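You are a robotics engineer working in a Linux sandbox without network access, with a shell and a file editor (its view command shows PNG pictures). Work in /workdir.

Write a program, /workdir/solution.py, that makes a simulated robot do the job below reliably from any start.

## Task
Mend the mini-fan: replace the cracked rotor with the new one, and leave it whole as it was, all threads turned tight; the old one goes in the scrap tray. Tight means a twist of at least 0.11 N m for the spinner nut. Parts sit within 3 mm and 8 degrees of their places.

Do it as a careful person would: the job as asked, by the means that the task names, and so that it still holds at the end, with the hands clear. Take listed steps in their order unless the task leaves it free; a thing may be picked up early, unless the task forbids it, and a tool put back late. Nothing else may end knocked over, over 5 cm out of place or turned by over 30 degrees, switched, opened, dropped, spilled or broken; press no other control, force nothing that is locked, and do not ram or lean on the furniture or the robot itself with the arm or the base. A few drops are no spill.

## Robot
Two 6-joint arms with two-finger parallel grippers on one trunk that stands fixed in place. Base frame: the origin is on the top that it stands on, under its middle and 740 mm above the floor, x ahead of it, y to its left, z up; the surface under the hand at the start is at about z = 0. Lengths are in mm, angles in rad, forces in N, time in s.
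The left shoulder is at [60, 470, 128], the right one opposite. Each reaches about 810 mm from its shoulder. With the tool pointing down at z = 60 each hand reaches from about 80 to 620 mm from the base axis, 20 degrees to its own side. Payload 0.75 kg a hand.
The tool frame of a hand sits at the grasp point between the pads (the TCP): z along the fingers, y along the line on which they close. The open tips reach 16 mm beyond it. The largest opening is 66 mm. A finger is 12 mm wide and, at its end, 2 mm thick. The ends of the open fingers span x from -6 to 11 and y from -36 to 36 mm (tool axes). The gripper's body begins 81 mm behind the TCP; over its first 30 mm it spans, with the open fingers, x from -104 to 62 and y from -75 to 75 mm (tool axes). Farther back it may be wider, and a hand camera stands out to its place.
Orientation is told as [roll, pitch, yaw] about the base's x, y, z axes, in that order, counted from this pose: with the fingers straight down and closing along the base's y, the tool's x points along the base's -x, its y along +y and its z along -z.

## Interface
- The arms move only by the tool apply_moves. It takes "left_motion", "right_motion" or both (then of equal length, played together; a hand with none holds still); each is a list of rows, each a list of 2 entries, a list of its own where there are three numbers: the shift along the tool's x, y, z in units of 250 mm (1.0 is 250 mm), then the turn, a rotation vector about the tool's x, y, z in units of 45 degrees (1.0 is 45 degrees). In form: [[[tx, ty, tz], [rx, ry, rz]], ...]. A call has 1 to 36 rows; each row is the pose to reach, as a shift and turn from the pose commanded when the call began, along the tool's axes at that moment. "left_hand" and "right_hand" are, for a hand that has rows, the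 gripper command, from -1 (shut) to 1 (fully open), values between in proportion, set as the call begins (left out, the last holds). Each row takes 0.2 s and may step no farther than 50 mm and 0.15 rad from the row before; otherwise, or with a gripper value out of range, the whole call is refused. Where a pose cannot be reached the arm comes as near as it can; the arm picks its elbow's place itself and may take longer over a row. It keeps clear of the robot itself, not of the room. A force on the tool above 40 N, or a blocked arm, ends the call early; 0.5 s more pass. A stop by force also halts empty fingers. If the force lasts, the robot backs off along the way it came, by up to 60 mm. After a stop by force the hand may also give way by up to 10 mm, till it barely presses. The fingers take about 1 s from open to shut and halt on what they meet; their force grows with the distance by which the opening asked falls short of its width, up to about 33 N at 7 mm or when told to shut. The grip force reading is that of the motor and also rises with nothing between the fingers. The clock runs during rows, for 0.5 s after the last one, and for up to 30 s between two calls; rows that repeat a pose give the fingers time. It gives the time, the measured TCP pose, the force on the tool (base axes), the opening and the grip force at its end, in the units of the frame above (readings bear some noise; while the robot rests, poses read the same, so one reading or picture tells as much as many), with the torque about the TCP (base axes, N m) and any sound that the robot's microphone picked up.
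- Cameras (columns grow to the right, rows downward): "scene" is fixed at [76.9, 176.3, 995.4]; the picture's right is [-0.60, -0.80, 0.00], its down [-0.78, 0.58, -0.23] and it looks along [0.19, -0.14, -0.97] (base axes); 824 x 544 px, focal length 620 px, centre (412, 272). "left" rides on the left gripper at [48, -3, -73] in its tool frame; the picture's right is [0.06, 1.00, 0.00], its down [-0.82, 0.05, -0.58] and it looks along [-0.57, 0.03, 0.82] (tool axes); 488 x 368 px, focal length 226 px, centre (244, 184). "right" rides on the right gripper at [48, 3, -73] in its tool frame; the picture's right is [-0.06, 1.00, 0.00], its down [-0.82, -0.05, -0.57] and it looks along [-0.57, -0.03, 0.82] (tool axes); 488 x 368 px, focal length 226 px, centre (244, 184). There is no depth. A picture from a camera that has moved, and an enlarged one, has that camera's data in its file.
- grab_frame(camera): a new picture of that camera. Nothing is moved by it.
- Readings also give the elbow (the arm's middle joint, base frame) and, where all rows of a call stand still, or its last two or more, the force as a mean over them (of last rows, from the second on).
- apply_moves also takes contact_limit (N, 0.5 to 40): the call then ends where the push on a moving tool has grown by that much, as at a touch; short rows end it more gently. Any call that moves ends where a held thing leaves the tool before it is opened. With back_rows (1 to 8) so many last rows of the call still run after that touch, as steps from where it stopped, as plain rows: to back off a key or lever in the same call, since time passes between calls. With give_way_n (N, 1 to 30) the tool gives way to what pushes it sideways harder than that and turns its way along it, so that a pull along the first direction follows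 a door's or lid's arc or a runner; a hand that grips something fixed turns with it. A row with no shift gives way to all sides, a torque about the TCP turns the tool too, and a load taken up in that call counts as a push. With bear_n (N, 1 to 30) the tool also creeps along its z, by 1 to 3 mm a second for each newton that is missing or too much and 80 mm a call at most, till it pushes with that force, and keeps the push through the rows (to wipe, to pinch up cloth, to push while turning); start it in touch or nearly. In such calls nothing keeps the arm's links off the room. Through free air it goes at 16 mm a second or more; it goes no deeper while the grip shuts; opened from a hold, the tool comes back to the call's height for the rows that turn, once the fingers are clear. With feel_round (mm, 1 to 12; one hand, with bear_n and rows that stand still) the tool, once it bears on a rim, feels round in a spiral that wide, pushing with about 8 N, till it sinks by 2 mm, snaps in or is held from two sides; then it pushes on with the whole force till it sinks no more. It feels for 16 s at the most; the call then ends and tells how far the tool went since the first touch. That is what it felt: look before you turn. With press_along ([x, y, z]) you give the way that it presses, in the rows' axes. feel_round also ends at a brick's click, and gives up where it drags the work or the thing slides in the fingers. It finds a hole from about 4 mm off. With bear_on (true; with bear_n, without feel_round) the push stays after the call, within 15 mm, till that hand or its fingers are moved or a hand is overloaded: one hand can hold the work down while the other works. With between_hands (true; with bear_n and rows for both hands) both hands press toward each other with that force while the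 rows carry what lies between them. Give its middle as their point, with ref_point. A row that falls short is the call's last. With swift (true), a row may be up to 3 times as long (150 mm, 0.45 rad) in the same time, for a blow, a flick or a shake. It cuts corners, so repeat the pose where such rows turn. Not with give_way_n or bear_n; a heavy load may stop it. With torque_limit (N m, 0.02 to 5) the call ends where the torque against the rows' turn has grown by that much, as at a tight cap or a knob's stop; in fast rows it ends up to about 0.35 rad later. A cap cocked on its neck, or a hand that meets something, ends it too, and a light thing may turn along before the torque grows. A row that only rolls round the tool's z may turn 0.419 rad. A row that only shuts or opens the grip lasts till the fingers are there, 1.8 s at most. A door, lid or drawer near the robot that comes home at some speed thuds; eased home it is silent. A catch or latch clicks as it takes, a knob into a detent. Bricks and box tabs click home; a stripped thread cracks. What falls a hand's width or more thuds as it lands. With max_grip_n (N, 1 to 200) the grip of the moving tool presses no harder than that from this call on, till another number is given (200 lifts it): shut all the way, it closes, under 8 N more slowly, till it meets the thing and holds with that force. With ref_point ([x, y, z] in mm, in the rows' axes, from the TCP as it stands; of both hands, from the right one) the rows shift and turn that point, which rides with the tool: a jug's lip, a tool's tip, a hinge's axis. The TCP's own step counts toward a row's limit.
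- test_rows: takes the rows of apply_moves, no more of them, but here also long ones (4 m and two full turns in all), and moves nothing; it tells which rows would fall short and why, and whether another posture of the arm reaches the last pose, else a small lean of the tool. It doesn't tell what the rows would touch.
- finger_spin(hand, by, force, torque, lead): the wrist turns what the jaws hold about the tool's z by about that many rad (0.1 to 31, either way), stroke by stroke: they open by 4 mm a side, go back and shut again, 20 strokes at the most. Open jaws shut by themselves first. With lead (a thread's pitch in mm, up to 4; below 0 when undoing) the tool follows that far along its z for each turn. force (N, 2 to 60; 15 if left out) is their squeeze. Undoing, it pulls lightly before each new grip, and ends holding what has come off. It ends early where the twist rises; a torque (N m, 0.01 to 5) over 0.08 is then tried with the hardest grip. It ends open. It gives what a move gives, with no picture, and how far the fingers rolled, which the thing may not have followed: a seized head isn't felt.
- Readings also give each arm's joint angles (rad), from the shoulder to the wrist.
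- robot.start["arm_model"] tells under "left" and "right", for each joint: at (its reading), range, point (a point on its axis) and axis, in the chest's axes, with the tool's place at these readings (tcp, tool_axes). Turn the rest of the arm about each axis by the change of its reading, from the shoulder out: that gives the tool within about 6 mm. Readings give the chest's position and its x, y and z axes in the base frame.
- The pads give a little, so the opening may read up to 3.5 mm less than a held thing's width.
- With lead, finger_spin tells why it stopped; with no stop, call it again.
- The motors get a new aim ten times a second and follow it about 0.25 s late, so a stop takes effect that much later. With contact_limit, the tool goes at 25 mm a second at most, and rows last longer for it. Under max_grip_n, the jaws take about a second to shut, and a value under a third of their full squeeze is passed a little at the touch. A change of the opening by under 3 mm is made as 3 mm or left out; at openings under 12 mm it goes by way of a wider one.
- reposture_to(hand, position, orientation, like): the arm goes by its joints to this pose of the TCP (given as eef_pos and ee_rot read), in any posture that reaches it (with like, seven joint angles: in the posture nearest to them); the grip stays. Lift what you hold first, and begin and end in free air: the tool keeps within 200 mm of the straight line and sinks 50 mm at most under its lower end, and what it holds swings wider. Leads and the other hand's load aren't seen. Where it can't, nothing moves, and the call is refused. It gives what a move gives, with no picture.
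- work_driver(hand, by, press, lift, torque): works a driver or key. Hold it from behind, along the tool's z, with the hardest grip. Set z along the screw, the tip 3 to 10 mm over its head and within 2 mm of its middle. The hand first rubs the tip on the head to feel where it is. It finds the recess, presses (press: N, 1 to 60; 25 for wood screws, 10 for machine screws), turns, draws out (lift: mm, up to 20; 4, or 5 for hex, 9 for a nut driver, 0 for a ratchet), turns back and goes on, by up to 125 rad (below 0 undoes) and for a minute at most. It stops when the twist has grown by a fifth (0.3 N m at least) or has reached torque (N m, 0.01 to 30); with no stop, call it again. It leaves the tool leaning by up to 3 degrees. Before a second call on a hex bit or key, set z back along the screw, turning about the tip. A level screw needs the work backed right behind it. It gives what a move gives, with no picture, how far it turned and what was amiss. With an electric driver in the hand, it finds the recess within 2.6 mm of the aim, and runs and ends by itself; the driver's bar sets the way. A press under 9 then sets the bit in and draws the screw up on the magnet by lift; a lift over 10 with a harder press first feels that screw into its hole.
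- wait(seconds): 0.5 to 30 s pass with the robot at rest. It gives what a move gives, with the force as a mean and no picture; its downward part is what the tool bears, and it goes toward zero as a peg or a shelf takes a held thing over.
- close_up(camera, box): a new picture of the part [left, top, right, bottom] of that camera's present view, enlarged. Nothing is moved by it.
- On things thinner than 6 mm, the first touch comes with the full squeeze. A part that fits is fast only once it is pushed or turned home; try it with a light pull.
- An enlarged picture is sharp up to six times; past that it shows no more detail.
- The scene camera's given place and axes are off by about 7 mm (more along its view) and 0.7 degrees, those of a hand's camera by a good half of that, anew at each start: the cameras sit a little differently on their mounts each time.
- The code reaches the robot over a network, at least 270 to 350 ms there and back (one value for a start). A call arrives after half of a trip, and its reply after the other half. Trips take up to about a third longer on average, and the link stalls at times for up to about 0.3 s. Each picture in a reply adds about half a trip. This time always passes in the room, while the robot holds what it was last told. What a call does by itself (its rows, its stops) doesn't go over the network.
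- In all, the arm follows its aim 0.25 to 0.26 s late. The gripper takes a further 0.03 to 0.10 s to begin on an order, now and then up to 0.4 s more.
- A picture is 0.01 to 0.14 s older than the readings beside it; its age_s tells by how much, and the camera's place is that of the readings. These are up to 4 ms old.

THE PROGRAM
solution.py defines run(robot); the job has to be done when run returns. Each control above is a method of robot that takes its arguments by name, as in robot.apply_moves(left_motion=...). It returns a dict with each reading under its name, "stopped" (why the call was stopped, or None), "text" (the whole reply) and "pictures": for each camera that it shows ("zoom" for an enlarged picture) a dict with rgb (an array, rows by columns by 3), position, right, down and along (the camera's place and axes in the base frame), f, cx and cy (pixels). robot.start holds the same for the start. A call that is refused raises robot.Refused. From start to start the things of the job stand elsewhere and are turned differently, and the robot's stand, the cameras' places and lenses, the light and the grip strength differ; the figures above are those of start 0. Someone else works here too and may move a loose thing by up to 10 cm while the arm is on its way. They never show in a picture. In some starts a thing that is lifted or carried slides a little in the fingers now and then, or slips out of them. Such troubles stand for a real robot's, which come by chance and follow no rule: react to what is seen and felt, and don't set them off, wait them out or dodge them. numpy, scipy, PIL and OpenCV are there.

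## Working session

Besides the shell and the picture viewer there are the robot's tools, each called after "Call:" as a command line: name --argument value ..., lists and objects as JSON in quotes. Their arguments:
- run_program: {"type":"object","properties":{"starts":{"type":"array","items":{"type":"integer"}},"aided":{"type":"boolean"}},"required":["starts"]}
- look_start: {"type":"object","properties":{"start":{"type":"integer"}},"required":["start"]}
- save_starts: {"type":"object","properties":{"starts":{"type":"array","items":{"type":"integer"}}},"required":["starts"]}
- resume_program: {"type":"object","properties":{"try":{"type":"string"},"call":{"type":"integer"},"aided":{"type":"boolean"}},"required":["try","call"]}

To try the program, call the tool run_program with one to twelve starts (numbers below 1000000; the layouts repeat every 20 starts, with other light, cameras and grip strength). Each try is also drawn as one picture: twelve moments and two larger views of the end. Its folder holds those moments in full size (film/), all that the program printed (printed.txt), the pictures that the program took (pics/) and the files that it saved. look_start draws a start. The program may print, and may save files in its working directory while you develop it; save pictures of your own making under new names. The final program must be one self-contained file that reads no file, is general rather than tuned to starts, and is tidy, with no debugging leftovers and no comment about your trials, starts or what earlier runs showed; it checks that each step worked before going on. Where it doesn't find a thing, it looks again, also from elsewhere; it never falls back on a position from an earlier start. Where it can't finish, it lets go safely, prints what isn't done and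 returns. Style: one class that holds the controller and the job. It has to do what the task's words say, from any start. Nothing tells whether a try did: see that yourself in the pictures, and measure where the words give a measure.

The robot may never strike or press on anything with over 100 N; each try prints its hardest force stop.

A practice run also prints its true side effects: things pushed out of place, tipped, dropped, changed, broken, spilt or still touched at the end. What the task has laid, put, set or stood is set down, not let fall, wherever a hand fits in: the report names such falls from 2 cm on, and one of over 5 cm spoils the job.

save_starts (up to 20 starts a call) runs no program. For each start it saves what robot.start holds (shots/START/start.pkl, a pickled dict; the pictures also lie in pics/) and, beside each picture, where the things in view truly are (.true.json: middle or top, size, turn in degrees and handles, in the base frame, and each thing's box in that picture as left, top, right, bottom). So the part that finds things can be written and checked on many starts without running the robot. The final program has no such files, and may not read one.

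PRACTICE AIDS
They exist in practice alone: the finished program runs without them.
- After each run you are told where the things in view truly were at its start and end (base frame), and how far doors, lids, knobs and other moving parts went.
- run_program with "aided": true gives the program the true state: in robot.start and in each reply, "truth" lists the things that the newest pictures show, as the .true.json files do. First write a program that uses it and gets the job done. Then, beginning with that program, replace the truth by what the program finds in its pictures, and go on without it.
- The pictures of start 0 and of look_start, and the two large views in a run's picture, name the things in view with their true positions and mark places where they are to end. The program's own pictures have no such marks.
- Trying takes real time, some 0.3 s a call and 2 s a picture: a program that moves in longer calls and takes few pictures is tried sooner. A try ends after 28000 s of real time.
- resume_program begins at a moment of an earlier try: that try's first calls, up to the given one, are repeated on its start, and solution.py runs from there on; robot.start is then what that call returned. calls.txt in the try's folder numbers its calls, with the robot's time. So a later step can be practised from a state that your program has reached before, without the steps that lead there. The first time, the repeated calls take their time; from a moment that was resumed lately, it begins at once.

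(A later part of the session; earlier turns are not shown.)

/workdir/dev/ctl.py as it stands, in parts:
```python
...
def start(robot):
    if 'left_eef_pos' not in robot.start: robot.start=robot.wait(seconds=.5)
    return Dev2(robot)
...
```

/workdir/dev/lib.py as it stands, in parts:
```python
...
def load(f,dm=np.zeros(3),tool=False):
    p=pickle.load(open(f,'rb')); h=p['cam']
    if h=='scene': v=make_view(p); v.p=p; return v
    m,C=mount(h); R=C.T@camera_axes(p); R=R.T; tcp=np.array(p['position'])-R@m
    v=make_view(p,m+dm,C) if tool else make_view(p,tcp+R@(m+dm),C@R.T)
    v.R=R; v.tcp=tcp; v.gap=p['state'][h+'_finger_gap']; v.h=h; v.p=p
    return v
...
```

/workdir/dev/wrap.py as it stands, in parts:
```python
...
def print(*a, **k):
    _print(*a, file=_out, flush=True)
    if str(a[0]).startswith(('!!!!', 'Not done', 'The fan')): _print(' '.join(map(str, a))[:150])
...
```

```bash
cd /workdir && sed -n 430,900p src/e_job.py
```

```text
        axes = swing(axes @ hand.grasp.axis, UP) @ axes
        return top - axes @ hand.grasp.pos, axes

    def free_spot(self, part, near, hands):
        """The level, empty spot nearest to `near` that these hands reach."""
        taken = [(np.zeros(3), 52), (self.fan.pos, 100)] + [(h.chain.points[0], 108) for h in (self.left, self.right)]
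        taken += [(p.pos, p.radius + 8) for p in self.parts if p.place == "loose" and p is not part and p.pos is not None]
        room = max(part.radius, 26) + 8
        spots = [np.array([x, y, 0.0]) for x in range(20, 400, 6) for y in range(-360, 361, 6)]
        for spot in sorted(spots, key=lambda s: length((s - near)[:2])):
            inward = BOARD_HALF - np.abs(spot - self.board)[:2]
            if ((inward.min() > part.radius + 8 or inward[0] < -part.radius - 8)
                    and all(length((spot - pos)[:2]) > radius + room for pos, radius in taken)
                    and np.abs(spot - self.tray)[:2].max() > TRAY_HALF + part.radius + 14
                    and all(self.in_reach(hand, spot, 100) for hand in hands)):
                return at_height(spot, BOARD_TOP if inward.min() > 0 else 0)
        raise RuntimeError(f"there is no room for the {part.name}")

    def touch_down(self, hand, spot):
        """Lowers the held part on to a spot. Gives how far over the spot's height it came to rest."""
        part = hand.held
        pos, axes = self.tool_for(hand, spot + part.height * UP, 0.0)
        self.travel(hand, pos + 30 * UP, axes)
        self.see_in_hand(hand)
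        pos, axes = self.tool_for(hand, spot + part.height * UP)
        self.move(hand, pos + 20 * UP, axes, pace=8, contact_limit=8)
        for depth in (16, 30):
            self.move(hand, pos - depth * UP, axes, pace=4, contact_limit=4)
            over = self.pose(hand)[0][2] - pos[2]
            if over > 4 - depth:
                break
        return over

    def park(self, hand, part, *other_hands):
        self.take(hand, part)
        if self.touch_down(hand, self.free_spot(part, self.parking_place(part), (hand,) + other_hands)) < -12:
            raise RuntimeError(f"the {part.name} didn't touch down")
        self.release(hand, "loose")

    def parking_place(self, part):
        side = self.worker.side
        if part is self.guard:
            return np.array([self.board[0] - 240, self.board[1] / 2 + 220 * side, 0])
        if part in (self.nut, self.collar):
            return self.board + [-118, side * (110 if part is self.nut else 165), 0]
        return np.array([self.board[0] - 230, -30 * side, 0])

    # ------------------------------------------------------------ the helper's hold

    def steady_fan(self):
        """The helper takes the fan by the pivot knob on its own side."""
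        hand = self.helper
        if self.fan.steadied:
            return
        out = np.array([0.0, hand.side, 0.0])
        axes = turn(-hand.side * np.pi / 2 * UP) @ turn([0, -np.radians(58), 0]) @ DOWN
        face = self.fan.pos + PIVOT_OUT * out - PIVOT_DROP * UP
        self.reach(hand, face + 110 * out + 130 * UP, axes, 10, gap=44)
        for back, radius in ((55, 45), (26, 15), (26, 15), (26, 15)):
            tips = face - 10 * out - 2 * UP
            self.reach(hand, tips - (TIPS + back) * axes[:, 2] - 2.5 * axes[:, 0], axes)
            found = self.detect(self.look(hand, face, radius + 16), PIVOT, PIVOT, face, out, radius, 0.7)
            if found is None:
                raise RuntimeError("the fan's pivot knob wasn't found")
            moved, face = length(found.pos - face), found.pos
            if back < 30 and moved < 4:
                break
        self.reach(hand, face - 10 * out - 2 * UP - TIPS * axes[:, 2] - 2.5 * axes[:, 0], axes, 1.5, pace=10)
        if not 17 < self.set_gap(hand, 0) < 26:
            self.let_fan_go()
            raise RuntimeError("the fingers didn't close on the pivot knob")
        self.fan.steadied = True

    def ease_hold(self):
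        """Lets the fan settle on its foot and takes it again."""
        self.set_gap(self.helper, 30)
        if not 17 < self.set_gap(self.helper, 0) < 26:
            self.let_fan_go()
            self.steady_fan()

    def let_fan_go(self):
        hand = self.helper
        self.set_gap(hand, 44)
        self.fan.steadied = False
        pos, axes = self.pose(hand)
        self.reach(hand, pos - 60 * axes[:, 2], within=6)
        self.reach(hand, pos + [0, 110 * hand.side, 130], within=10)
        self.rest(hand)

    # ------------------------------------------------------------ work at the shaft

    def measure_on_fan(self, part, over):
        """Looks at the fan and at a part on it. Gives how far over its seat that is; `over` is what is expected."""
        self.see_rim()
        part.pos, part.axis = self.fan.pos + (part.seat + over) * UP, UP
        if not self.see_close(self.worker, part, 3.0, 0.02):
            raise RuntimeError(f"the {part.name} isn't on the shaft")
        return part.pos[2] - self.fan.pos[2] - part.seat

    def over_shaft(self, part, over=0.0):
        self.steady_fan()
        top = max(part.seat + over, SHAFT_TIP)
        self.travel(self.worker, self.fan.pos + (top + TIPS + 12) * UP, upright(), 9, part.width + 14)
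        return self.measure_on_fan(part, over)

    def stroke_range(self):
        """The wrist's angles between which the worker's bracket keeps clear of the helper."""
        hand = self.worker
        x_axis = self.pose(hand)[1][:, 0]
        ahead = self.wrist(hand) - np.arctan2(-x_axis[1], -x_axis[0])
        ahead = (ahead + np.pi) % (2 * np.pi) - np.pi
        low, high = sorted((ahead - 0.5 * hand.side, ahead + 2.6 * hand.side))
        limit = np.abs(hand.chain.limits[5]).min() - 0.08
        return max(low, -limit), min(high, limit)

    def wind_to(self, angle, **options):
        return self.roll(self.worker, self.wrist(self.worker) - angle, **options)

    def wind_back(self, way):
        """Lets the nut go and turns the wrist back for a stroke: `way` is 1 for tightening and -1 for undoing."""
        self.worker.held = None
        self.wind_to(self.stroke_range()[way > 0], gap=self.nut.width + 9)

    def stroke(self, way, **options):
        """Takes the nut afresh and turns it as far as the wrist goes. Gives the mm that it has gone along its thread."""
        self.wind_back(way)
        self.worker.held = self.nut
        angle = way * self.wind_to(self.stroke_range()[way < 0], gap=0, **options)
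        if angle < 1 and not self.readings["stopped"]:
            raise RuntimeError("the wrist doesn't turn")
        return angle * PITCH / (2 * np.pi)

    def face_nut(self, over, bite):
        """Measures the nut, and sets the open fingers round it for the next strokes."""
        hand, nut = self.worker, self.nut
        hand.held = None
        self.wind_to(np.mean(self.stroke_range()) - 0.8 * hand.side, gap=nut.width + 12)
        over = self.measure_on_fan(nut, over)
        self.straddle(hand, nut, bite)
        self.settle(hand)
        return over

    def line_up(self, entry):
        """Holds the part on the fan's axis, just over the height `entry` of its top at which it meets the fan."""
        hand = self.worker
        self.steady_fan()
        self.travel(hand, *self.tool_for(hand, self.fan.pos + (entry + 12) * UP, 0.0))
        self.see_in_hand(hand)
        if hand.held is not self.guard:  # that hides the rim, so the last sight of it has to do
            self.see_rim()
        for clear, within in ((6, 0.7), (5, 0.8), (4, 0.9), (3, 1.0), (3, 1.2), (3, 1.5)):
            self.move(hand, *self.tool_for(hand, self.fan.pos + (entry + clear) * UP), pace=4)
            if length((self.held_top(hand) - self.fan.pos)[:2]) < within:
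                break

    def held_height(self):
        return self.held_top(self.worker)[2] - self.fan.pos[2]

    def press_to(self, height, **options):
        """Lowers the held part along the fan's axis toward that height of its top. Gives the height it gets to."""
        hand = self.worker
        self.move(hand, *self.tool_for(hand, self.fan.pos + height * UP), pace=5, pressing=True, **options)
        return self.held_height()

    def enter_shaft(self, depth):
        """Gets the held part's hole over the shaft's tip, and `depth` down on it."""
        hand, part = self.worker, self.worker.held
        entry = SHAFT_TIP + part.height
        self.line_up(entry)
        if self.press_to(entry - depth) > entry - 2.5:
            self.send(hand, [row()] * 2, bear_n=8, feel_round=4)
            hand.aim = self.joints(hand) + np.where(forward(hand.chain, hand.aim)[2][2] < 0, LAG_UP, LAG_DOWN)
        if self.held_height() > entry - 2.5:
            raise RuntimeError(f"the {part.name} didn't go on to the shaft")

    # ------------------------------------------------------------ taking the fan apart

    def remove_guard(self):
        hand, guard = self.worker, self.guard
        if guard.place == "fan":
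            self.steady_fan()
            self.find(hand, guard)
            self.grasp(hand, guard)
            pos, hold, self.sounds = self.pose(hand)[0], self.pose(self.helper)[0], ""
            for lift in (6, 12, 18, 24, 30):
                self.move(hand, pos + lift * UP, pace=4, pressing=True)
                if "pop" in self.sounds or (self.pose(hand)[0] - pos - self.pose(self.helper)[0] + hold)[2] > 14:
                    break
            else:
                self.move(hand, pos, pace=4)
                raise RuntimeError("the guard didn't come off")
            guard.place = "hand"
            self.ease_hold()
        self.park(hand, guard)

    def remove_nut(self):
        hand, nut = self.worker, self.nut
        if nut.place == "fan":
            over = self.over_shaft(nut, nut.over)
            for goal in (THREAD / 2, THREAD + 0.6):
                if over > goal - 0.4 and goal < THREAD:
                    continue
                nut.over = over = self.face_nut(over, 9)
                while over < goal:
                    over += self.stroke(-1, step=0.2) if over < 0.3 else self.stroke(-1, torque_limit=0.25)
                    nut.over = min(over, THREAD)
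                    if self.readings["stopped"]:
                        break
            nut.pos = self.fan.pos + (nut.seat + nut.over) * UP
            self.shut_on(hand, nut)
            pos = self.pose(hand)[0]
            self.move(hand, pos + 6 * UP, pace=4)
            if self.measure_on_fan(nut, nut.over + 5) < THREAD + 2:
                self.move(hand, pos, pace=4)
                raise RuntimeError("the nut is still on its thread")
            nut.place = "hand"
            self.reach(hand, pos + 22 * UP, pace=8, within=6)
            self.wind_to(np.mean(self.stroke_range()) - 0.8 * hand.side)
        self.park(hand, nut)

    def lift_off(self, part):
        hand = self.worker
        if part.place == "fan":
            self.over_shaft(part)
            self.grasp(hand, part)
            self.reach(hand, self.pose(hand)[0] + (SHAFT_TIP - part.seat + part.height + 14) * UP, pace=10, within=6)
            part.place = "hand"

    def remove_collar(self):
        self.lift_off(self.collar)
        self.park(self.worker, self.collar)

    def remove_old_rotor(self):
        if self.worker is self.left:
            self.lift_off(self.old)
            self.park(self.left, self.old, self.right)
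        else:
            if self.old.place == "fan":
                self.find_tray()
            self.lift_off(self.old)
            self.scrap_old_rotor()

    def pass_new_rotor(self):
        """Brings the new rotor to where the right hand reaches it."""
        if self.worker is self.right:
            self.rest(self.right)
            self.park(self.left, self.new, self.right)
            self.rest(self.left)

    def scrap_old_rotor(self):
        hand, rotor = self.right, self.old
        if rotor.place == "tray":
            return
        if hand.held is not rotor:
            self.find_tray()
            self.take(hand, rotor)
        if not -12 < self.touch_down(hand, at_height(self.tray, TRAY_FLOOR)) < 10:
            self.park(hand, rotor)
            raise RuntimeError("the cracked rotor didn't come down on the tray's floor")
        self.release(hand, "loose")
        seen = self.candidates(self.find_tray(), rotor, rotor.pos, 60)
        if not seen or np.abs(seen[0] - self.tray)[:2].max() > TRAY_HALF - rotor.radius + 15:
            raise RuntimeError("the cracked rotor doesn't lie in the tray")
        rotor.place = "tray"

    # ------------------------------------------------------------ putting it together

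    def slide_on(self, part):
        hand = self.worker
        if part.place != "fan":
            self.take(hand, part)
            self.enter_shaft(7)
            if self.held_height() > part.seat + 1:
                self.press_to(part.seat - 2)
            self.release(hand, "fan")
        if abs(self.over_shaft(part)) > 1.2:
            self.grasp(hand, part)
            self.press_to(part.seat - 4)
            self.release(hand, "fan")
            if abs(self.over_shaft(part)) > 1.2:
                raise RuntimeError(f"the {part.name} isn't seated")

    def fit_new_rotor(self):
        self.slide_on(self.new)

    def fit_collar(self):
        self.slide_on(self.collar)

    def fit_nut(self):
        """Starts the nut on its thread and runs it down."""
        hand, nut = self.worker, self.nut
        if nut.place != "fan":
            self.take(hand, nut)
            self.enter_shaft(SHAFT_TIP + nut.height - nut.seat - THREAD + 2.5)
            nut.place, nut.over = "fan", THREAD
            self.wind_to(self.stroke_range()[0], step=0.2, torque_limit=0.25)
            self.move(hand, self.pose(hand)[0])
        else:
            self.over_shaft(nut, nut.over)
        for _ in range(5):
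            nut.over = self.face_nut(nut.over, 14)
            if nut.over < 0.7:
                return
            goal = max(nut.over - 1.0, 0.5) if nut.over > THREAD - 0.7 else 0.5
            while nut.over > goal:
                nut.over -= self.stroke(1, torque_limit=0.12)
                if self.readings["stopped"]:
                    break
        raise RuntimeError("the nut doesn't run down its thread")

    def twist(self):
        """The torque with which the worker holds against the nut."""
        self.send(self.worker, [row()] * 3)
        return self.read(self.worker, "moment")[2]

    def tighten_nut(self):
        hand, nut = self.worker, self.nut
        if self.pose(hand)[0][2] > nut.pos[2] + TIPS - 8:
            self.face_nut(self.over_shaft(nut), 14)
        for _ in range(4):
            self.stroke(1, step=0.12, torque_limit=0.13)
            if self.readings["stopped"]:
                break
        self.wind_back(1)
        self.shut_on(hand, nut)
        tight = False
        for _ in range(24):
            self.roll(hand, 0.04)
            tight = self.read(hand, "moment")[2] > TIGHT and self.twist() > TIGHT
            if tight:
                break
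        self.settle(hand)
        self.release(hand, "fan")
        self.wind_to(np.mean(self.stroke_range()) - 0.8 * hand.side)
        if self.measure_on_fan(nut, 0) > 0.8 or not tight:
            raise RuntimeError("the nut isn't tight")

    def fit_guard(self):
        """Sets the guard in the rim and pushes it with the fingertips till it snaps home."""
        hand, guard = self.worker, self.guard
        if guard.place == "fan":
            self.remove_guard()
            self.over_shaft(self.nut)
        self.take(hand, guard)
        self.line_up(guard.height)
        self.sounds = ""
        self.press_to(guard.seat - 1)
        self.release(hand, "fan")
        self.check_guard()
        self.reach(hand, *self.grip_pose(hand, guard, -5), within=3, gap=0)
        self.move(hand, *self.grip_pose(hand, guard, 2), pace=4, pressing=True)
        for force in (22, 26, 30, 30):
            if "snap" not in self.sounds:
                self.send(hand, [row()] * 6, bear_n=force)
        self.send(hand, [row()] * 8, bear_n=1)
        hand.aim = self.joints(hand)
        self.reach(hand, self.pose(hand)[0] + 22 * UP, within=9)
        self.set_gap(hand, guard.width + 14)
        self.check_guard()
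        if "snap" not in self.sounds:
            raise RuntimeError("the guard didn't snap home")

    def check_guard(self):
        guard = self.guard
        if not (self.see_close(self.worker, guard) and length(guard.axis - UP) < 0.04
                and guard.pos[2] - self.fan.pos[2] < guard.seat + 2.5):
            raise RuntimeError("the guard doesn't sit level in the rim")

    def clear_hands(self):
        for hand in (self.left, self.right):
            if not (hand is self.helper and self.fan.steadied):
                self.rest(hand)
        if self.fan.steadied:
            self.let_fan_go()

    # ------------------------------------------------------------ the job

    def steps(self):
        return [self.survey, self.pass_new_rotor, self.steady_fan, self.remove_guard, self.remove_nut,
                self.remove_collar, self.remove_old_rotor, self.fit_new_rotor, self.fit_collar, self.fit_nut,
                self.tighten_nut, self.fit_guard, self.clear_hands, self.scrap_old_rotor, self.clear_hands]

    def back_off(self, hand):
        """Lets go of whatever is fast on the fan or was gripped amiss, and draws the hand back into free air."""
        if hand.held is None or hand.held.place == "fan":
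            hand.held = None
            self.move(hand, self.pose(hand)[0], gap=self.read(hand, "finger_gap") + 12)
        pos, axes = self.pose(hand)
        if pos[2] < 170:
            self.move(hand, pos - 45 * axes[:, 2], pace=12)

    def recover(self):
        for hand in (self.left, self.right):
            if not (hand is self.helper and self.fan.steadied):
                self.back_off(hand)
        if self.fan.steadied:
            self.ease_hold()

    def attempt(self, action):
        try:
            action()
        except RuntimeError as trouble:
            print(f"{action.__name__}: {trouble}")
            return False
        return True

    def set_down_all(self):
        for hand in (self.left, self.right):
            if hand.held:
                self.park(hand, hand.held)

    def run(self):
        steps = self.steps()
        for done, step in enumerate(steps):
            for _ in range(TRIES):
                if self.attempt(step):
                    break
                self.attempt(self.recover)
            else:
                self.attempt(self.set_down_all)
                self.attempt(self.clear_hands)
                print("Not done:", ", ".join(s.__name__.replace("_", " ") for s in steps[done:]))
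                return
        print("The fan is mended, and the cracked rotor lies in the scrap tray.")


def run(robot):
    FanRepair(robot).run()
```

```bash
cd /workdir && cat dev/wrap.py; cat dev/build.py; cat /tmp/g.py; cat dev/lib.py | head -80; ls runs | tail -30
```

```text
# ================= development wrapper =================
import pickle, base64, sys, traceback, time
np.set_printoptions(precision=1, suppress=True, linewidth=250)
_S = Bag(n=0, fits=[], view=None, log=[], pics=0, job=None)
_out = open('log.txt', 'w'); _print = print
def print(*a, **k):
    _print(*a, file=_out, flush=True)
    if str(a[0]).startswith(('!!!!', 'Not done', 'The fan')): _print(' '.join(map(str, a))[:150])
_fit, _make_view, _Fan = fit, make_view, FanRepair

def _who(k=2):
    f = sys._getframe(k); names = []
    while f and len(names) < 3:
        n = f.f_code.co_name
        if n not in ('call', 'send', 'run', '_dev', 'look', 'attempt', '<listcomp>') and not n.startswith('_'): names.append(n)
        if n == 'run': break
        f = f.f_back
    return '<'.join(names)

def make_view(picture, *a):
    v = _make_view(picture, *a); v.n = _S.n; v.raw = picture['rgb']; _S.views[_S.n] = v; return v
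_S.views = {}

def fit(views, model, pos, axes, spread, lean):
    F = _fit(views, model, pos, axes, spread, lean); v = views[0]
    name = next((k for k, m in globals().items() if m is model), 'fingers')
    tool = f' tool={v.tool_axes.T @ (F.pos - v.tool)} lean={np.degrees((v.tool_axes.T @ F.axis)[:2])}' if hasattr(v, 'tool') else ''
    print(f'     fit#{v.n} {name} s={F.score:.2f}/{F.count} pos={F.pos} d={F.pos - pos} ax={np.degrees(F.axis[:2])}{tool}')
    _S.fits.append(dict(n=v.n, name=name, pos=F.pos, axis=F.axis, score=F.score, prior=(np.array(pos), axes, spread, lean)))
    return F

def _truth(r):
    t = r.get('truth'); t = t['things'] if isinstance(t, dict) else t
    return {x['name']: x for x in t or [] if 'centre' in x}

class FanRepair(_Fan):
    def call(self, control, **k):
        _S.n += 1
        r = _Fan.call(self, control, **k)
        _S.log.append((_S.n, control, k, {a: b for a, b in r.items() if a != 'pictures'}))
        if control in ('grab_frame', 'close_up'):
            T = _truth(r)
            if T and TRUTH: print('     truth', ' '.join(f"{n.split()[-1] if 'rotor' not in n else n[:3]}{x['centre']}y{x['yaw']:.0f}t{x['tilt']}".replace('.0', '').replace(' ', '') for n, x in T.items() if n.split()[-1] in ('rotor', 'nut', 'collar', 'guard', 'mini-fan')))
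            return r
        h = 'left' if 'left_motion' in k or k.get('hand') == 'left' else 'right' if control != 'wait' else self.worker.name
        std = ('stops so far', 't', 'text', 'pictures', 'truth', 'chest position', 'chest axes', 'stopped')
        extra = {a: b for a, b in r.items() if a not in std and not a.startswith(('left_', 'right_')) and not a.startswith('stopped in') and 'joints allow' not in a}
        opt = {a: b for a, b in k.items() if not a.endswith('_motion') and not a.endswith('_hand')}
        f = sys._getframe(2); d = f" e={np.array(r[h + '_eef_pos']) - f.f_locals['pos']}" if f.f_code.co_name == 'move' else ''
        print(f"{_S.n:3d} {h[0]} {_who(1)} p={np.array(r[h + '_eef_pos'])}{d} q6={r[h + '_joint angles'][6]:.2f} F={np.array(r[h + '_ft_force'])} Mz={r[h + '_moment'][2]} gap={r[h + '_finger_gap']}", opt or '', (r['stopped'] or '')[:110], str(extra)[:260] if extra else '')
        return r

    def _state(self):
        return pickle.dumps(dict(n=_S.n, start=self._start, vars={a: b for a, b in vars(self).items() if a not in ('robot', '_start')}))

def _dev(robot):
    if STATE:
        st = pickle.loads(base64.b64decode(STATE)); job = FanRepair.__new__(FanRepair); vars(job).update(st['vars'])
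        robot.start = dict(st['start']); job.robot = robot; _S.n = st['n']
        robot.start['pictures'] = {c: dict(p, rgb=np.zeros(p['rgb'] + (3,), np.uint8)) for c, p in st['start']['pictures'].items()}
        job._start = st['start']
        job.guard.model, job.guard.coarse, job.nut.model, job.nut.coarse, job.collar.model, job.collar.coarse = GUARD, GUARD_COARSE, NUT, NUT, COLLAR, COLLAR
        job.old.model = job.old.coarse = job.new.model = job.new.coarse = HUB
        for p in job.parts: vars(p).setdefault("over", 0.0)
    else:
        job = FanRepair(robot)
        job._start = dict(pictures={c: dict(p, rgb=p['rgb'].shape[:2]) for c, p in robot.start['pictures'].items()})
    all_steps = job.steps(); names = [s.__name__ for s in all_steps]
    chosen = all_steps[names.index(FIRST) if FIRST in names else len(names) if FIRST else 0:names.index(LAST) + 1 if LAST else None]
    def wrap(step):
        seen = []
        def _go():
            print(f'==== {step.__name__} from call {_S.n} t={job.readings["t"]}')
            if not seen: open(f'state_{step.__name__}.pkl', 'wb').write(job._state())
            seen.append(1)
            try: return step()
            except RuntimeError as e: print('!!!! ', e, '@', ' '.join(f'{f.name}:{f.lineno}' for f in traceback.extract_tb(e.__traceback__)[1:])); raise
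        _go.__name__ = step.__name__; _go.__doc__ = step.__doc__
        return _go
    FanRepair.steps = lambda self: [wrap(s) for s in chosen]
    try:
        job.run()
        open('state_end.pkl', 'wb').write(job._state())
        if 'extra' in globals(): extra(job)
    except Exception: print(traceback.format_exc()); _print(traceback.format_exc())
    finally:
        V = {n: dict({a: b for a, b in vars(v).items() if a not in ('rgb', 'whole', 'raw', 'free')}, raw=cv2.imencode('.png', v.raw)[1], free=cv2.imencode('.png', v.free)[1]) for n, v in _S.views.items()}
        pickle.dump(dict(views=V, fits=_S.fits, log=_S.log), open('dbg.pkl', 'wb'))
        print('calls', _S.n, 't', job.readings['t'])

def run(robot): _dev(robot)
"""build.py final | build.py [--resume RUN STATE] [--first S] [--last S] [--extra FILE] [--truth]"""
import sys,glob,base64,pickle,argparse
src=''.join(open(f).read() for f in sorted(glob.glob('/workdir/src/*.py')))
if sys.argv[1:]==['final']: open('/workdir/solution.py','w').write(src); sys.exit()
ap=argparse.ArgumentParser(); ap.add_argument('--resume',nargs=2); ap.add_argument('--first'); ap.add_argument('--last'); ap.add_argument('--extra'); ap.add_argument('--truth',action='store_true'); a=ap.parse_args()
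st=None
if a.resume:
    raw=open(glob.glob(f'/workdir/runs/{a.resume[0]}*/state_{a.resume[1]}.pkl')[0],'rb').read(); st=base64.b64encode(raw).decode(); print('resume at call',pickle.loads(raw)['n'])
    a.first=a.first or a.resume[1]
t=src+open('/workdir/dev/wrap.py').read()+(open(a.extra).read() if a.extra else '')+f'\nFIRST={a.first!r}; LAST={a.last!r}; TRUTH={a.truth}\nSTATE={st!r}\n'
open('/workdir/solution.py','w').write(t); compile(t,'s','exec')
exec(open('/workdir/dev/lib.py').read())
import time
np.set_printoptions(precision=0,suppress=True)
def tr(s,name):
    for c in ('scene','left','right'):
        T=json.load(open(f'/workdir/shots/{s}/pics/000_{c}.true.json')); T=T['things'] if isinstance(T,dict) else T
        for x in T:
            if x['name']==name and 'centre' in x: return np.array(x['centre'],float)
def hv(st,h):
    v=make_view(st['pictures'][h]); a=Rotation.from_euler('xyz',st[h+'_ee_rot']).as_matrix()@DOWN
    for b in finger_blocks(66): hide(v,np.array(st[h+'_eef_pos'])+b@a.T)
    return v
if __name__=='__main__':
  for s in range(20,60):
    st=pickle.load(open(f'/workdir/shots/{s}/start.pkl','rb')); g=tr(s,'mini-fan'); o=f'{s}'
    for h in ('left','right','scene'):
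        v=hv(st,h) if h!='scene' else make_view(st['pictures'][h])
        o+=f' | {h[0]} {(g-st[h+"_eef_pos"])[:2]}' if h!='scene' else ' | s'
        for sc,p in search_outline(v,GUARD_COARSE,np.array([330,0,131.]),np.eye(3),250)[:3]:
            F=fit([v],GUARD,p,np.eye(3),5,.07); ok=length((F.pos-g)[:2])<35
            if ok or F.score>.25 or sc>.15: o+=f' {"T" if ok else "f"}{sc:.2f}/{F.score:.2f}/{F.count}'
    print(o)
import pickle,glob,sys,json
for _f in('a_head','b_models','c_vision'): exec(compile(open(f'/workdir/src/{_f}.py').read(),_f,'exec'))
np.set_printoptions(precision=2,suppress=True,linewidth=200)
def mount(h):
    s=SIDE[h]; return np.array([47.7,-2.8*s,-73.35]),Rotation.from_matrix([[.06*s,.998,0],[-.817,.049*s,-.575],[-.574,.0345*s,.818]]).as_matrix()
def load(f,dm=np.zeros(3),tool=False):
    p=pickle.load(open(f,'rb')); h=p['cam']
    if h=='scene': v=make_view(p); v.p=p; return v
    m,C=mount(h); R=C.T@camera_axes(p); R=R.T; tcp=np.array(p['position'])-R@m
    v=make_view(p,m+dm,C) if tool else make_view(p,tcp+R@(m+dm),C@R.T)
    v.R=R; v.tcp=tcp; v.gap=p['state'][h+'_finger_gap']; v.h=h; v.p=p
    return v
def truth(v,name):
    t=v.p['truth']; t=t['things'] if isinstance(t,dict) else t
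    for x in t:
        if x['name']==name and 'centre' in x: return x
def runs(pat): return sorted(glob.glob('/workdir/runs/'+pat),key=lambda x:(x.split('/')[-1][:3],int(x.split('start')[-1])))
def draw(v,model=None,pos=None,axes=None,k=1.0,text=''):
    g=min(2.2,235/np.percentile(v.rgb,99.5))
    im=cv2.resize(np.clip(v.rgb*g,0,255).astype(np.uint8),None,fx=k,fy=k,interpolation=cv2.INTER_CUBIC)
    fr=cv2.resize(v.free,im.shape[1::-1]); cv2.drawContours(im,cv2.findContours(fr,cv2.RETR_LIST,cv2.CHAIN_APPROX_SIMPLE)[0],-1,(0,200,255),1)
    if model is not None:
        if np.ndim(axes)==1: axes=swing(UP,axes)
        e=find_edges(v,model,pos,axes,1)
        if e:
            ok=((np.abs(e.offset)<1.1)&(e.weight>0)).any(1)
            for (u,x),o in zip((e.pixels+0.5)*k,ok): cv2.circle(im,(int(u),int(x)),1,(0,255,0) if o else (255,0,255),-1)
    cv2.putText(im,text,(4,14),0,0.5,(255,255,0),1)
    return im
def sheet(ims,cols,f='/tmp/v.png'):
    h=max(i.shape[0] for i in ims); w=max(i.shape[1] for i in ims)
    W=np.zeros((h*((len(ims)+cols-1)//cols),w*cols,3),np.uint8)
    for k,i in enumerate(ims): W[(k//cols)*h:(k//cols)*h+i.shape[0],(k%cols)*w:(k%cols)*w+i.shape[1]]=i
    cv2.imwrite(f,W[...,::-1])
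import functools,os
@functools.lru_cache(None)
def shift(d,h):
    f=f'{d}/p_{h}_f66.pkl'
    if not os.path.exists(f): f=f'/workdir/runs/014_start3/p_col0z.pkl' if h=='left' else '/workdir/runs/007_start3/p_side_h0.pkl'
    v=load(f,tool=True); F=fit([v],finger_outline(v.gap),np.zeros(3),np.eye(3),6,0.003); return -F.pos
def L(d,tag,tool=False):
    if not d.startswith('/'): d='/workdir/runs/'+d
    f=f'{d}/p_{tag}.pkl'; h=pickle.load(open(f,'rb'))['cam']
    if h=='scene': return load(f)
    v=load(f,shift(d,h),tool)
    for b in finger_blocks(v.gap): hide(v,b if tool else v.tcp+b@v.R.T)
    return v
def heat(items,rs,zs):
    """items: (view,pos,axis). returns maps [near,far,all] x [edge,wire]"""
    a=np.linspace(0,2*np.pi,120,endpoint=False); n=np.c_[np.cos(a),np.sin(a),0*a]
    H=np.zeros((3,2,len(zs),len(rs))); C=np.zeros((3,len(zs),len(rs)))
    for v,pos,axis in items:
        R=swing(UP,axis); N=n@R.T; lum=v.rgb.mean()+15
        for iz,z in enumerate(zs):
            P=pos+z*axis+rs[:,None,None]*N[None]; uv=project(v,P); t=unit(project(v,P+.1*np.cross(axis,N))-uv); ac=np.stack([t[...,1],-t[...,0]],-1)
            ok=sample(v.free,uv)>0; f=np.sum(N*unit(v.position-P),-1)
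            g=np.sqrt(((sample(v.rgb,uv+ac*.7)-sample(v.rgb,uv-ac*.7))**2).mean(-1))/lum
            w=max(1,round(.9*v.f/np.linalg.norm(pos-v.position)+.5)); wr=(2*sample(v.rgb,uv)-sample(v.rgb,uv+ac*w)-sample(v.rgb,uv-ac*w)).mean(-1)/lum
            for k,m in enumerate((ok&(f>.05),ok&(f<-.05),ok)):
                H[k,0,iz]+=(np.tanh(g/.15)*m).sum(1); H[k,1,iz]+=(np.tanh(wr/.3)*m).sum(1); C[k,iz]+=m.sum(1)
    return H/(C[:,None]+1)
def showheat(H,rs,zs,f='/tmp/v.png',which=((0,0),(1,0),(2,0),(2,1))):
    import matplotlib; matplotlib.use('Agg'); import matplotlib.pyplot as plt
    fig,ax=plt.subplots(2,2,figsize=(17,9))
    for a,(k,j) in zip(ax.ravel(),which):
        a.imshow(H[k,j],origin='lower',extent=[rs[0],rs[-1],zs[0],zs[-1]],aspect='auto',cmap='turbo'); a.set_title(['near','far','all'][k]+' '+['edge','wire'][j]); a.minorticks_on()
    plt.tight_layout(); plt.savefig(f,dpi=90)
def showheat(H,rs,zs,f='/tmp/v.png',which=((0,0),(1,0),(2,0),(2,1))):
    ims=[]
    for k,j in which:
        a=H[k,j][::-1]; a=(np.clip(a/a.max(),0,1)*255).astype(np.uint8); W,Ht=800,400
        im=cv2.applyColorMap(cv2.resize(a,(W,Ht),interpolation=cv2.INTER_LINEAR),cv2.COLORMAP_TURBO)[...,::-1].copy()
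        for r in rs:
            if abs(r/5-round(r/5))<1e-6: x=int((r-rs[0]+.5*(rs[1]-rs[0]))/(rs[-1]-rs[0]+rs[1]-rs[0])*W); cv2.line(im,(x,Ht-8),(x,Ht),(255,255,255)); cv2.putText(im,f'{r:.0f}',(x-8,Ht-10),0,.4,(255,255,255))
        for z in zs:
            if abs(z/5-round(z/5))<1e-6: y=Ht-int((z-zs[0]+.5*(zs[1]-zs[0]))/(zs[-1]-zs[0]+zs[1]-zs[0])*Ht); cv2.line(im,(0,y),(8,y),(255,255,255)); cv2.putText(im,f'{z:.0f}',(10,y+4),0,.4,(255,255,255))
        cv2.putText(im,['near','far','all'][k]+' '+['edge','wire'][j],(60,14),0,.5,(255,255,255)); ims.append(im)
    sheet(ims,2,f)
def build(spec): return outline(*[ring(*s) for s in spec])
def bundle(groups,spec,fixed,reaches=(3,2,1.5,1,.7,.5,.5),prior=3.):
020_start0
021_start0
022_start0
023_start0
024_start0
025_start0
026_start0
027_start0
028_start0
029_start0
030_start1
030_start16
030_start18
030_start4
031_start12
031_start16
031_start4
031_start7
032_start20
032_start22
032_start23
032_start25
032_start26
032_start28
032_start29
032_start30
032_start31
032_start33
032_start34
032_start35
```

View /workdir/start0/pics/000_scene.png

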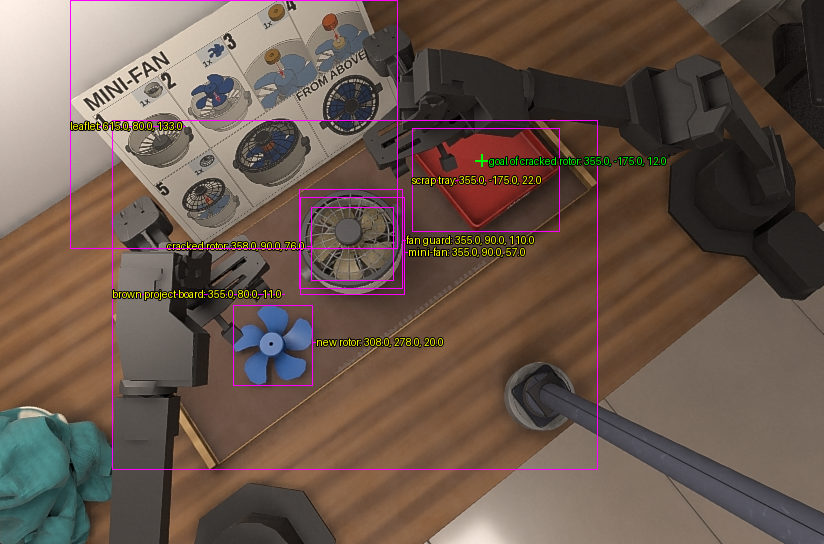

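```bash
cd /workdir && cat dev/l.sh dev/s.sh; grep -n "====\|!!!!" runs/032_start29/printed.txt | head -40; python3 - <<'E'
import pickle,numpy as np
st=pickle.load(open('/workdir/shots/29/start.pkl','rb'))
np.set_printoptions(precision=2,suppress=True,linewidth=200)
for h in ('left','right'):
    m=st['arm_model'][h]
    for k in m: print(h,k,np.array(m[k]).tolist())
E
```

```text
#!/bin/bash
# l.sh run lo hi [things-regex] : log lines between calls
d=$(ls -d /workdir/runs/$1 | tail -1)
python3 - "$d" "$2" "$3" "${4:-nut|mini-fan}" <<'P'
import sys,re
d,lo,hi,pat=sys.argv[1],int(sys.argv[2]),int(sys.argv[3]),sys.argv[4]
n=0;last=''
for l in open(d+'/log.txt'):
    l=l.rstrip(); m=re.match(r'\s*(\d+) [lr] ',l) or re.match(r'\s*fit#(\d+)',l)
    if m: n=int(m.group(1))
    if not lo<=n<=hi: continue
    if l.startswith('     truth'):
        l='     T '+' '.join(w for w in l.split()[1:] if re.match(pat,w))
        if l==last: continue
        last=l
    l=re.sub(r'the force on the tool changed by as much as was asked.*','touch',l); l=re.sub(r'; the commanded pose.*?one','',l); l=re.sub(r' \((left|right) hand\)','',l); l=re.sub(r' +',' ',l)
    print(l[:230])
P
#!/bin/bash
# s.sh runprefix : steps and troubles of each start
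for d in /workdir/runs/$1*; do echo "## $(basename $d): $(grep -E '^====' $d/log.txt | sed -E 's/==== ([a-z_]+) from call ([0-9]+) t=([0-9]+).*/\1@\2/' | tr '\n' ' ')"
grep -E '^!!!!|Traceback|^Not done|^The fan|Error|left the tool|feel_round|^(recover|clear_hands|set_down_all):' $d/log.txt | sed -E 's/; the commanded.*//' | cut -c1-${2:-200}; done
1:==== survey from call 0 t=0.0
21:==== pass_new_rotor from call 15 t=23.9
44:==== steady_fan from call 33 t=61.9
57:==== remove_guard from call 43 t=81.7
84:==== remove_nut from call 66 t=123.7
159:==== remove_collar from call 131 t=259.2
179:==== remove_old_rotor from call 147 t=288.1
205:==== fit_new_rotor from call 169 t=327.6
223:!!!!  apply_moves was refused: row 4 steps farther than a row can; nothing moved @ fit_new_rotor:1100 slide_on:1088 enter_shaft:985 line_up:963 travel:536 reach:507 move:489 send:454 call:1280 call:429
228:==== fit_new_rotor from call 188 t=361.6
246:==== fit_collar from call 201 t=382.0
280:==== fit_nut from call 226 t=421.6
351:==== tighten_nut from call 286 t=540.1
372:==== fit_guard from call 304 t=567.3
406:==== clear_hands from call 332 t=617.6
412:==== scrap_old_rotor from call 337 t=635.0
413:==== clear_hands from call 337 t=635.0
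left at [0.89186, 0.22986, 0.0, 1.20951, 0.00087, 1.71374, 0.88994]
left range [[-3.05433, 3.05433], [-1.81514, 1.22173], [0.0, 0.0], [0.03491, 3.10669], [-3.05433, 3.05433], [-1.8326, 2.19911], [-3.05433, 3.05433]]
left point [[60.0, 470.0, -48.0], [60.0, 470.0, 0.0], [60.0, 470.0, 0.0], [139.3, 371.7, 278.6], [263.8, 217.3, 304.8], [326.1, 140.2, 317.9], [325.3, 141.1, 213.1]]
left axis [[0.0, 0.0, -1.0], [0.7783, 0.6279, 0.0], [0.0, 0.0, 0.0], [0.7783, 0.6279, 0.0], [-0.6225, 0.7716, -0.131], [0.7784, 0.6278, -0.0008], [0.0079, -0.0085, 0.9999]]
left slides [False, False, False, False, False, False, False]
left tcp [324.6, 141.9, 118.1]
left tool_axes [[-1.0, 0.0013, 0.0071], [0.0014, 1.0, 0.0084], [-0.0071, 0.0084, -0.9999]]
right at [0.90652, 0.30369, 0.0, 1.10322, -0.00122, 1.74446, 0.90303]
right range [[-3.05433, 3.05433], [-1.81514, 1.22173], [0.0, 0.0], [0.03491, 3.10669], [-3.05433, 3.05433], [-1.8326, 2.19911], [-3.05433, 3.05433]]
right point [[60.0, -470.0, -48.0], [60.0, -470.0, 0.0], [60.0, -470.0, 0.0], [150.3, -354.6, 268.5], [272.0, -199.3, 301.1], [332.8, -121.6, 317.5], [332.3, -122.4, 212.7]]
right axis [[0.0, 0.0, 1.0], [-0.7874, 0.6165, 0.0], [0.0, 0.0, 0.0], [-0.7874, 0.6165, 0.0], [0.6082, 0.7768, 0.1632], [-0.7873, 0.6166, -0.0012], [-0.0051, -0.0084, -1.0]]
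right slides [False, False, False, False, False, False, False]
right tcp [331.9, -123.2, 117.7]
right tool_axes [[-1.0, -0.0025, 0.0043], [-0.0025, 1.0, -0.0084], [-0.0043, -0.0084, -1.0]]
```

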